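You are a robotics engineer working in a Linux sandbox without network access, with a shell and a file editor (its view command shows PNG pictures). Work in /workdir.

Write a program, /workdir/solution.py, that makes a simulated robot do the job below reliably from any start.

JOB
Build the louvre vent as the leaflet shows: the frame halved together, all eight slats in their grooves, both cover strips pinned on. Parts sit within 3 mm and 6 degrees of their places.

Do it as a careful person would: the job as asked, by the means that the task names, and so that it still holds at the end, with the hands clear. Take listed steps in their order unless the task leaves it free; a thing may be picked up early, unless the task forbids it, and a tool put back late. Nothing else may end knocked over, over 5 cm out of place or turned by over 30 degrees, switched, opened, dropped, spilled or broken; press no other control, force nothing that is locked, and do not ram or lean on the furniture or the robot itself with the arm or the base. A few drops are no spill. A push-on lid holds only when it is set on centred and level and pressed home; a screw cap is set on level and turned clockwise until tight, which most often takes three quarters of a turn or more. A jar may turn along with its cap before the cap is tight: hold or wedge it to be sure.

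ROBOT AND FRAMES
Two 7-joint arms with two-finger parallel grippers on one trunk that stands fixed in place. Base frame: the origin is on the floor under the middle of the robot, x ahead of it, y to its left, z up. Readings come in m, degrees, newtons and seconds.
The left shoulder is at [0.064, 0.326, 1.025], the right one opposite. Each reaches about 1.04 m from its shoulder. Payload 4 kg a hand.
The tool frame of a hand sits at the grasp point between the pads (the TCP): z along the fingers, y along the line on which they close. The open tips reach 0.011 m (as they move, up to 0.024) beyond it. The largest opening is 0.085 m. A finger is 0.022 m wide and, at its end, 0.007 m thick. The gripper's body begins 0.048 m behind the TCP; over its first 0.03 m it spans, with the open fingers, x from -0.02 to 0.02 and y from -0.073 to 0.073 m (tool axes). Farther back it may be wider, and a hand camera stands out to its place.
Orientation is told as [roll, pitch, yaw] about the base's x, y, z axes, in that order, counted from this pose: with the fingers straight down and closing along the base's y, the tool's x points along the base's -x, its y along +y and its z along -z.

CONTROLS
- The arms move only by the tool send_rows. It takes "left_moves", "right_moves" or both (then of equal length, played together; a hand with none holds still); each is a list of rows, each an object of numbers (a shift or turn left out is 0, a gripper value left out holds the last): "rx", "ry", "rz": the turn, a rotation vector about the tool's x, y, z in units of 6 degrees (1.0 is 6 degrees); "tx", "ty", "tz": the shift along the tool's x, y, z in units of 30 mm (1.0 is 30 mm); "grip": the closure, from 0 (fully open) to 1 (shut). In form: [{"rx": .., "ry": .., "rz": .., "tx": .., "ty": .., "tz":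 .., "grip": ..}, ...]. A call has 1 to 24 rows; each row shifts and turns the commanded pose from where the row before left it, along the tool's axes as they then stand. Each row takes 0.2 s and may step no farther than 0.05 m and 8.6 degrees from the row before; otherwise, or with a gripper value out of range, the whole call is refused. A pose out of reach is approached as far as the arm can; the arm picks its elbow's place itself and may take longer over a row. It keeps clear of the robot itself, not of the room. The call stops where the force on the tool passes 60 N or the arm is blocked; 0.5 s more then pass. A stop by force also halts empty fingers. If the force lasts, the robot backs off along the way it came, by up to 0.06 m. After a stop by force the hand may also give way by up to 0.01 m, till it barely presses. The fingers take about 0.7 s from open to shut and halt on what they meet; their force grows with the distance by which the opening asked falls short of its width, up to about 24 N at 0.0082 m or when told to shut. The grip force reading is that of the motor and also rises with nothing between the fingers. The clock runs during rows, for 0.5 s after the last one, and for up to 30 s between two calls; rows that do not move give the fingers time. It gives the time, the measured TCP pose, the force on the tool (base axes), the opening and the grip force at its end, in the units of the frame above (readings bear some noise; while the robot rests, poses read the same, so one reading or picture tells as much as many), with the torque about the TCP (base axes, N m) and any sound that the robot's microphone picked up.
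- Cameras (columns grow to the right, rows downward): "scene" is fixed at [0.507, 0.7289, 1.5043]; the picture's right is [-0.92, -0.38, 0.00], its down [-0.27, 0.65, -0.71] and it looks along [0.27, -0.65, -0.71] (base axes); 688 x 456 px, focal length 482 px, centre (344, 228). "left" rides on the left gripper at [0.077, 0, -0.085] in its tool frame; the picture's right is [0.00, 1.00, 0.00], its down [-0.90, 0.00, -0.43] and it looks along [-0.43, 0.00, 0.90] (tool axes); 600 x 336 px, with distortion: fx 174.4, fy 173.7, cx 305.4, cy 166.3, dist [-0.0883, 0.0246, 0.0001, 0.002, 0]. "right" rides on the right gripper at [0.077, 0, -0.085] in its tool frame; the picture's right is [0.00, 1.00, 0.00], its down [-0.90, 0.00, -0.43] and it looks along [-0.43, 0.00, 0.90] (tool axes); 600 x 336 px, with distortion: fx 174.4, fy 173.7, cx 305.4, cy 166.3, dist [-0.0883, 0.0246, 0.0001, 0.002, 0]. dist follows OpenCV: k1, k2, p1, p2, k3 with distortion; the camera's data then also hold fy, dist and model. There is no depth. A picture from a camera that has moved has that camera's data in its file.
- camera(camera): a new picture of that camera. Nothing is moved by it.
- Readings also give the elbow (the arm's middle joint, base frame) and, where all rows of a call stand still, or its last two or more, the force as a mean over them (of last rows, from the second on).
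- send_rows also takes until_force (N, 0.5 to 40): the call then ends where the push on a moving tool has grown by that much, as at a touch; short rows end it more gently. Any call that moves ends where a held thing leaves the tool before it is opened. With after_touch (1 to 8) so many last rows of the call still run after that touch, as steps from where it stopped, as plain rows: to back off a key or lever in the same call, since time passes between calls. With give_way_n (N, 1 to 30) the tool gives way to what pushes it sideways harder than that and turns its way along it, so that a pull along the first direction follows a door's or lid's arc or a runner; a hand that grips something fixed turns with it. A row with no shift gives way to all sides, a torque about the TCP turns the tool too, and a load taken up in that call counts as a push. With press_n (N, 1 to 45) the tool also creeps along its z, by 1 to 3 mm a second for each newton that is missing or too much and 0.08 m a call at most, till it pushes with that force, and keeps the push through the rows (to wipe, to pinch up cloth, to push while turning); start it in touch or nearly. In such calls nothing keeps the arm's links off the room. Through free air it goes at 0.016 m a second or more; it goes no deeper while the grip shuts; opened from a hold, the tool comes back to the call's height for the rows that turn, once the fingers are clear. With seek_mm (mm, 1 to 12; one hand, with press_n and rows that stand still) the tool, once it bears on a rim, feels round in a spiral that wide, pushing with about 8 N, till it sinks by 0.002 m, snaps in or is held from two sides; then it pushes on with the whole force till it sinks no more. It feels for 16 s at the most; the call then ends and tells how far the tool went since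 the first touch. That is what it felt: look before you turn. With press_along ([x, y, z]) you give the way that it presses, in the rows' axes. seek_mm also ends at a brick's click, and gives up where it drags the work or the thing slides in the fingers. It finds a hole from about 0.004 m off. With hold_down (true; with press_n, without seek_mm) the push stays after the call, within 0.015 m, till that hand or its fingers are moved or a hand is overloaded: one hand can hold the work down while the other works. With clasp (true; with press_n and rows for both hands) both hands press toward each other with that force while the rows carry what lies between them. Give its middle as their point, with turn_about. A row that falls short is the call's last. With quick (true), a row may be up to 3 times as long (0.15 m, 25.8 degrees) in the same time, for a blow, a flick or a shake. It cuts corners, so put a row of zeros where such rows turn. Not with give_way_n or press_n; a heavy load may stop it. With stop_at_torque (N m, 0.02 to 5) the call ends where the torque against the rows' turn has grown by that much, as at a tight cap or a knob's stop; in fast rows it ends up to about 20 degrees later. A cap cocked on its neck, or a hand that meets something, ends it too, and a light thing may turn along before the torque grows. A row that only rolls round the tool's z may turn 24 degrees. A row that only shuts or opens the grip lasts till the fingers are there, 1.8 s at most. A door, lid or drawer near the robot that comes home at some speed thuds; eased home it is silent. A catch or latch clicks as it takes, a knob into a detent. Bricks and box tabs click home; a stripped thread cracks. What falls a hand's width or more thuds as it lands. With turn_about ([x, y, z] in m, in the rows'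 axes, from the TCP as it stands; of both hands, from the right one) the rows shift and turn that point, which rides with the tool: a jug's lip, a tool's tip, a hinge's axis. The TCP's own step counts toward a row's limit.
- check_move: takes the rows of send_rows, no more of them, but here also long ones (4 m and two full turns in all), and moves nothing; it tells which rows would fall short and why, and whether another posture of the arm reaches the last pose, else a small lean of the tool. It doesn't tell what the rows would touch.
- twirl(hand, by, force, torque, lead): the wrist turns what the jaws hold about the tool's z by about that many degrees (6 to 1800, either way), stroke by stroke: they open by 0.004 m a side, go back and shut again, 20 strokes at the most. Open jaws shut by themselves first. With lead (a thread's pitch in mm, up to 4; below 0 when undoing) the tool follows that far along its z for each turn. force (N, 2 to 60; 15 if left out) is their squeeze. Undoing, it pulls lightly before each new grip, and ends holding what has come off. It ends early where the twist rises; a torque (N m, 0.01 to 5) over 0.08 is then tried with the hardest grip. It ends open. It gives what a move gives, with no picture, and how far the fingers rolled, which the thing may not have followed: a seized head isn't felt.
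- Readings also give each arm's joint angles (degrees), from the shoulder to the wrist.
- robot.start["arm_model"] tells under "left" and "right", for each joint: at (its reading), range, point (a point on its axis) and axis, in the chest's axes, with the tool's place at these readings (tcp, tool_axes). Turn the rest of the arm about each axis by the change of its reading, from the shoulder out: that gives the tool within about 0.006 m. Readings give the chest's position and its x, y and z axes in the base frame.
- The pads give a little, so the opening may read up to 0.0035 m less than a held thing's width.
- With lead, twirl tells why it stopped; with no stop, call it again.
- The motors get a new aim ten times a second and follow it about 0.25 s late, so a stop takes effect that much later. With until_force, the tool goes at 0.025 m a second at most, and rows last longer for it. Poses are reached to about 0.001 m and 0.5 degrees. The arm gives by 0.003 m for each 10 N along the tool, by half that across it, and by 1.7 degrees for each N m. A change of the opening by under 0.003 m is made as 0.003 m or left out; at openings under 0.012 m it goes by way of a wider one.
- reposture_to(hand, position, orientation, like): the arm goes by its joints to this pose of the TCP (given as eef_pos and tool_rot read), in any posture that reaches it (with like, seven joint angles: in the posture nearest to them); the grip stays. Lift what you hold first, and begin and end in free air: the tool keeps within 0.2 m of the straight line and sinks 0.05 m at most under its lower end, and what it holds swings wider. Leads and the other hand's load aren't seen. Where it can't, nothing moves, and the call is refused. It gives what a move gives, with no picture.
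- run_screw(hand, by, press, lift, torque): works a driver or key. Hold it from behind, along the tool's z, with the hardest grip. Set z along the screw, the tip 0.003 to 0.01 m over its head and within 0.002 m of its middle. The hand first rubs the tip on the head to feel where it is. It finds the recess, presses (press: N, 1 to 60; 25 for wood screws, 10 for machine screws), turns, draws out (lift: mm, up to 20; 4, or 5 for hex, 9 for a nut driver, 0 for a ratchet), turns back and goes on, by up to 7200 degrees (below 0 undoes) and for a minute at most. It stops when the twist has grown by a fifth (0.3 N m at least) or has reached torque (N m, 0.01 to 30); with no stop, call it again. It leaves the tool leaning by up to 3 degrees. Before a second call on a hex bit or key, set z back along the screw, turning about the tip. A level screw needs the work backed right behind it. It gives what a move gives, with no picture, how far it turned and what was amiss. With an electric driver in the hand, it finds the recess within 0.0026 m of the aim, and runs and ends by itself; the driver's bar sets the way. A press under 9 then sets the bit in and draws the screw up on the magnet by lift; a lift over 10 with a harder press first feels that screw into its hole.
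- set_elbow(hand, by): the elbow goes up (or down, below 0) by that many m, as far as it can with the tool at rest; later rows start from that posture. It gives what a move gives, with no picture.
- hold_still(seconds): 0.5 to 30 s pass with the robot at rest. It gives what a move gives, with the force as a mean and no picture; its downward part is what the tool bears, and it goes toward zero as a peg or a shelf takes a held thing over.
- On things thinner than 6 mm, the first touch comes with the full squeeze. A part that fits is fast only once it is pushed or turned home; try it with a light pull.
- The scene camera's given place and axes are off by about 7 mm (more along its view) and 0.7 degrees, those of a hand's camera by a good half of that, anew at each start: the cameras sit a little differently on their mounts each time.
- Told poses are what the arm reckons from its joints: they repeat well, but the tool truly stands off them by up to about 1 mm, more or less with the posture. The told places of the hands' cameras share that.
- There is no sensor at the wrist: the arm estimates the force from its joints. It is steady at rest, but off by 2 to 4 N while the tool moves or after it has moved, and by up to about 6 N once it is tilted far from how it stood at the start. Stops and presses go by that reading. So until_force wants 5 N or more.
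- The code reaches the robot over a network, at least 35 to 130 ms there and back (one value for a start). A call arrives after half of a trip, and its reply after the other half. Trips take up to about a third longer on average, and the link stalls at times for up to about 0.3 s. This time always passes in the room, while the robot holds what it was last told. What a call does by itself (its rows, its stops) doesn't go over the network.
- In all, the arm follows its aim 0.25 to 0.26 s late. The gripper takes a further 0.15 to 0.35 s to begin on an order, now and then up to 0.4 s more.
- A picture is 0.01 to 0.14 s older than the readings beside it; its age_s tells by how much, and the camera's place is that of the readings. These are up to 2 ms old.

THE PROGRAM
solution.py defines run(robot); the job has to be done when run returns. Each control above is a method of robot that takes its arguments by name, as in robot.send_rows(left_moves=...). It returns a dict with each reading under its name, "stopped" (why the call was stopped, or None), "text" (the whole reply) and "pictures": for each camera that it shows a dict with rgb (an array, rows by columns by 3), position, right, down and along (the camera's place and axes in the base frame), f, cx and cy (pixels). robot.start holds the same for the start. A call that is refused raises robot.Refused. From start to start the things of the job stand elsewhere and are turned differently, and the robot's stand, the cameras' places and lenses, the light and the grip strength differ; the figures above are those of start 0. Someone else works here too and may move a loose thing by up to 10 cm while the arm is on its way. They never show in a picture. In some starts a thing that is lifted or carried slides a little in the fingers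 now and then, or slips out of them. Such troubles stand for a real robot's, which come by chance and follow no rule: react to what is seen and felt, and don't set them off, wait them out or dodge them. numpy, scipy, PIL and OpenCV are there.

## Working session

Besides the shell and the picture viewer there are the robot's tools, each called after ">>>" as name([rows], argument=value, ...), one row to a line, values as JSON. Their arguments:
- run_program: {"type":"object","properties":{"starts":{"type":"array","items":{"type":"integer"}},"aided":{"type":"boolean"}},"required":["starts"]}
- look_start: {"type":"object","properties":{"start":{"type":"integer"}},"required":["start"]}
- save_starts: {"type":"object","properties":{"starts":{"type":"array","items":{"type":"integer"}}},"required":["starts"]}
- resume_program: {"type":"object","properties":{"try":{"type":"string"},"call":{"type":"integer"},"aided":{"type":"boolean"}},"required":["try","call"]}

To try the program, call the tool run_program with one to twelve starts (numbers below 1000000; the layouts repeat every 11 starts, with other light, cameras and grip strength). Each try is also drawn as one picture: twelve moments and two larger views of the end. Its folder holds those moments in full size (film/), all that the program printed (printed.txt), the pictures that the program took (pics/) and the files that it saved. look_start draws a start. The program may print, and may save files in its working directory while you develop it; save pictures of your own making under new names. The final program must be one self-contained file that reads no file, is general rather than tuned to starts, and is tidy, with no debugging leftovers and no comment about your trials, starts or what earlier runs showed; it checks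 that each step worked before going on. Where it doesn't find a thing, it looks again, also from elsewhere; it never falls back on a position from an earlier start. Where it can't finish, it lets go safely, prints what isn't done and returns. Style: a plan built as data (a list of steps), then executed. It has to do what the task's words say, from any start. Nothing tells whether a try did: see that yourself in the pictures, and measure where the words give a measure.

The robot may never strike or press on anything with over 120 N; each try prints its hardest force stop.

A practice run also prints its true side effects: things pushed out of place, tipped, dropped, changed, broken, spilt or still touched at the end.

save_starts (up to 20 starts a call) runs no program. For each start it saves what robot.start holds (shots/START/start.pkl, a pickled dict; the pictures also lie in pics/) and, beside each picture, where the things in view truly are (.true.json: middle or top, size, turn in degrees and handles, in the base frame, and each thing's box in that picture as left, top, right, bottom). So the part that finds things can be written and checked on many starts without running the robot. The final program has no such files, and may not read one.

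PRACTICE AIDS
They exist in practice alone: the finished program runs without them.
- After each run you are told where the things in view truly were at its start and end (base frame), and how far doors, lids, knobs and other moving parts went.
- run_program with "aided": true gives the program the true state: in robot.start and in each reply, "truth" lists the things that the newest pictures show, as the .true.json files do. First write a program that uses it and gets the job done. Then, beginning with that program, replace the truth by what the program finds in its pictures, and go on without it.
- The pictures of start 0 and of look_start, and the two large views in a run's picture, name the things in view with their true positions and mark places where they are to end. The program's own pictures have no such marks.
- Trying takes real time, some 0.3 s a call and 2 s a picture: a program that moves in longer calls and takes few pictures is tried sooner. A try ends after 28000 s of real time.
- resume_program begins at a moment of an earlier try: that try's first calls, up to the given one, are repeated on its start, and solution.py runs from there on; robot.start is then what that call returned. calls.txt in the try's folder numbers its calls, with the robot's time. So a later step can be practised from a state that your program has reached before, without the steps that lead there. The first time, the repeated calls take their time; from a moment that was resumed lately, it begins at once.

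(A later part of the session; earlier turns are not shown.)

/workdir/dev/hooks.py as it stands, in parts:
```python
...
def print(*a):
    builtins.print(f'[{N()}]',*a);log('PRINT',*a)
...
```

View /workdir/v/pins055b.png

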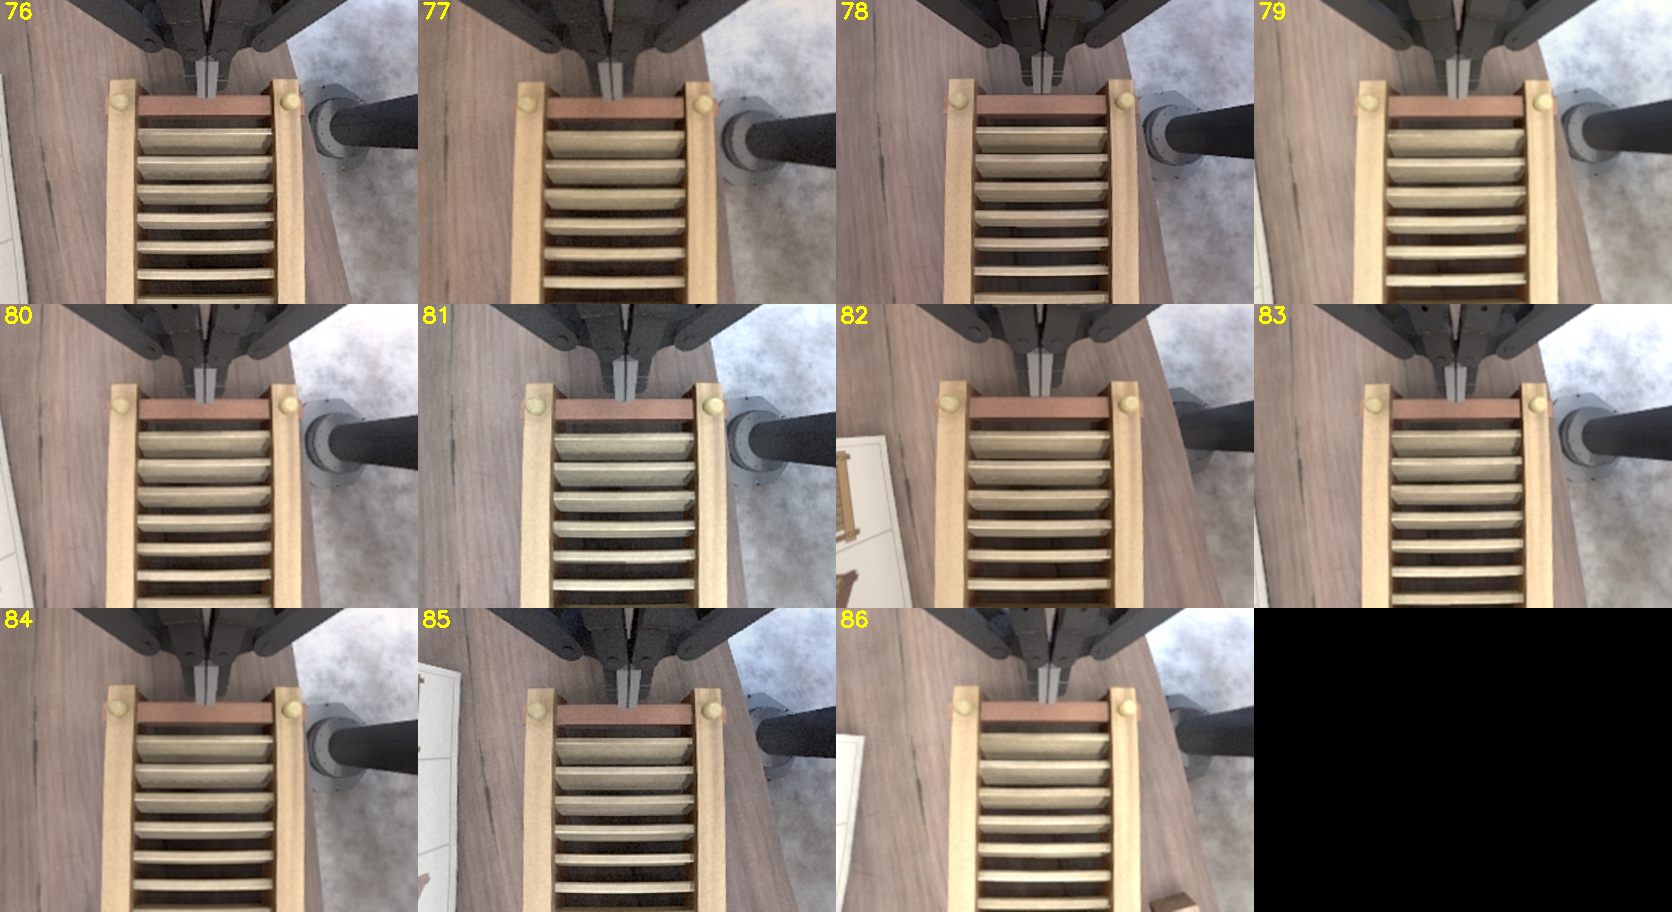

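View /workdir/runs/055_start79/film.png

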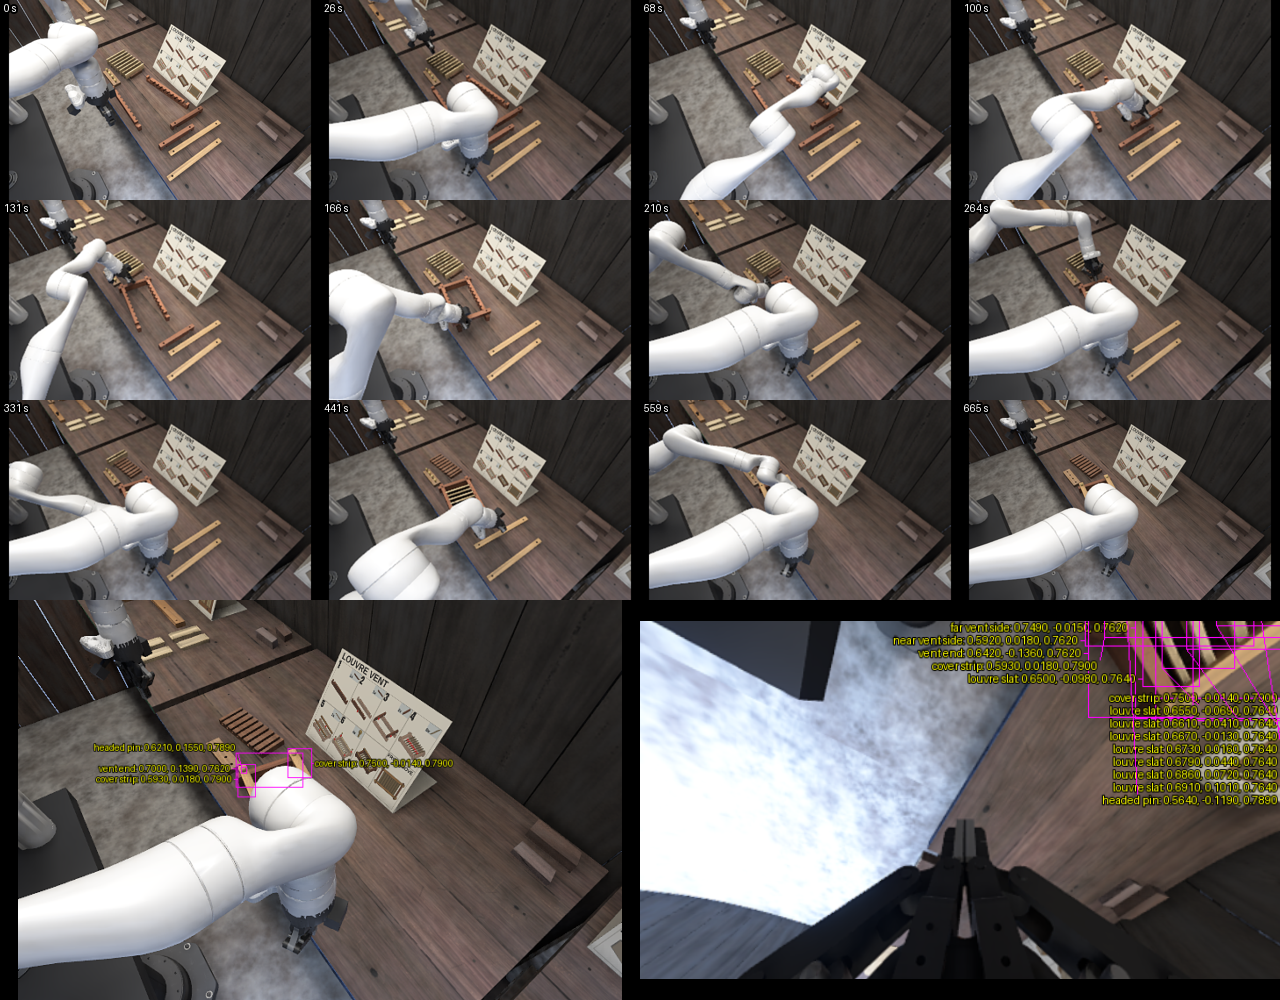

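```bash
cd /workdir && python - <<'EOF'
import glob,cv2,numpy as np
F=sorted(glob.glob('/workdir/runs/055_start79/film/*.png'))
g=lambda f:cv2.GaussianBlur(cv2.cvtColor(cv2.imread(f),cv2.COLOR_BGR2GRAY),(0,0),.8)
a=g(F[0])
pts=np.float32([[335,62],[322,125],[430,135],[375,185],[385,110],[560,265],[520,255]]).reshape(-1,1,2)
for f in F:
    p,st,_=cv2.calcOpticalFlowPyrLK(a,g(f),pts,None,winSize=(25,25),maxLevel=1)
    print(f[-11:],(p-pts).reshape(-1,2).round(1).tolist().__repr__().replace('0000000','')[:0],' '.join('(%.1f,%.1f)'%tuple(d) for d in (p-pts).reshape(-1,2)))
A,B=(cv2.imread(f)[30:230,270:470] for f in(F[0],F[-1]))
cv2.imwrite('v/a.png',cv2.resize(np.hstack([A,B,np.clip(3*cv2.absdiff(A,B).astype(int),0,255).astype(np.uint8)]),None,fx=2.8,fy=2.8,interpolation=cv2.INTER_CUBIC))
EOF
```

```text
m/00_0s.png  (0.0,0.0) (0.0,0.0) (0.0,0.0) (0.0,0.0) (0.0,0.0) (0.0,0.0) (0.0,0.0)
/01_26s.png  (-0.0,0.7) (0.2,-0.4) (0.1,-0.7) (-0.5,-0.3) (0.0,-0.1) (-1.1,0.5) (0.9,0.6)
/02_68s.png  (-0.1,0.1) (-0.0,-0.1) (0.1,-0.2) (-1.5,-1.9) (-0.0,-0.0) (-0.2,0.2) (0.2,0.1)
03_100s.png  (-0.1,0.1) (-0.0,-0.1) (0.1,-0.2) (-0.1,-0.0) (-0.0,-0.0) (-0.2,0.2) (0.2,0.1)
04_131s.png  (-0.1,-0.1) (-0.1,-0.0) (0.2,-0.0) (0.0,0.2) (-0.0,-0.0) (0.1,0.1) (-0.0,-0.0)
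05_166s.png  (-0.1,-0.1) (-0.1,-0.0) (0.2,-0.0) (0.0,0.2) (-0.0,-0.0) (0.1,0.1) (-0.1,-0.0)
06_210s.png  (-0.0,0.8) (0.2,-0.4) (0.1,-0.8) (-0.6,-0.2) (0.0,-0.1) (-1.3,0.5) (1.1,0.7)
07_264s.png  (-0.0,0.8) (0.2,-0.4) (0.1,-0.8) (-0.6,-0.2) (0.0,-0.1) (-1.3,0.5) (1.1,0.7)
08_331s.png  (-0.0,0.8) (0.2,-0.4) (0.1,-0.8) (-0.6,-0.2) (0.0,-0.1) (-1.3,0.6) (1.1,0.7)
09_441s.png  (-0.0,0.5) (0.1,-0.3) (0.1,-0.6) (-0.4,-0.1) (0.0,-0.1) (-0.8,0.4) (0.7,0.4)
10_559s.png  (-0.0,0.8) (0.2,-0.4) (0.1,-0.9) (-0.6,-0.3) (0.0,-0.1) (-1.4,0.6) (1.1,0.7)
11_665s.png  (0.1,0.9) (0.2,-0.3) (-0.1,-0.8) (-0.6,-0.3) (0.1,-0.1) (-1.4,0.5) (1.2,0.7)
```

View /workdir/v/a.png

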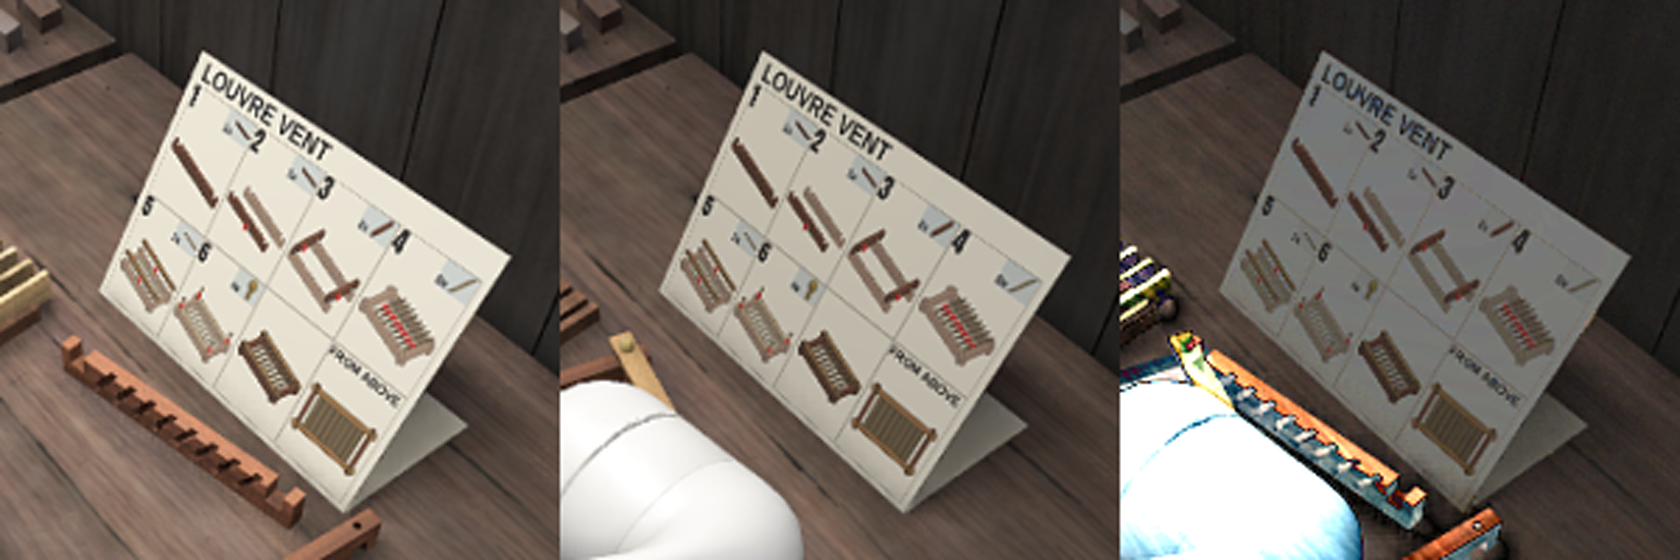

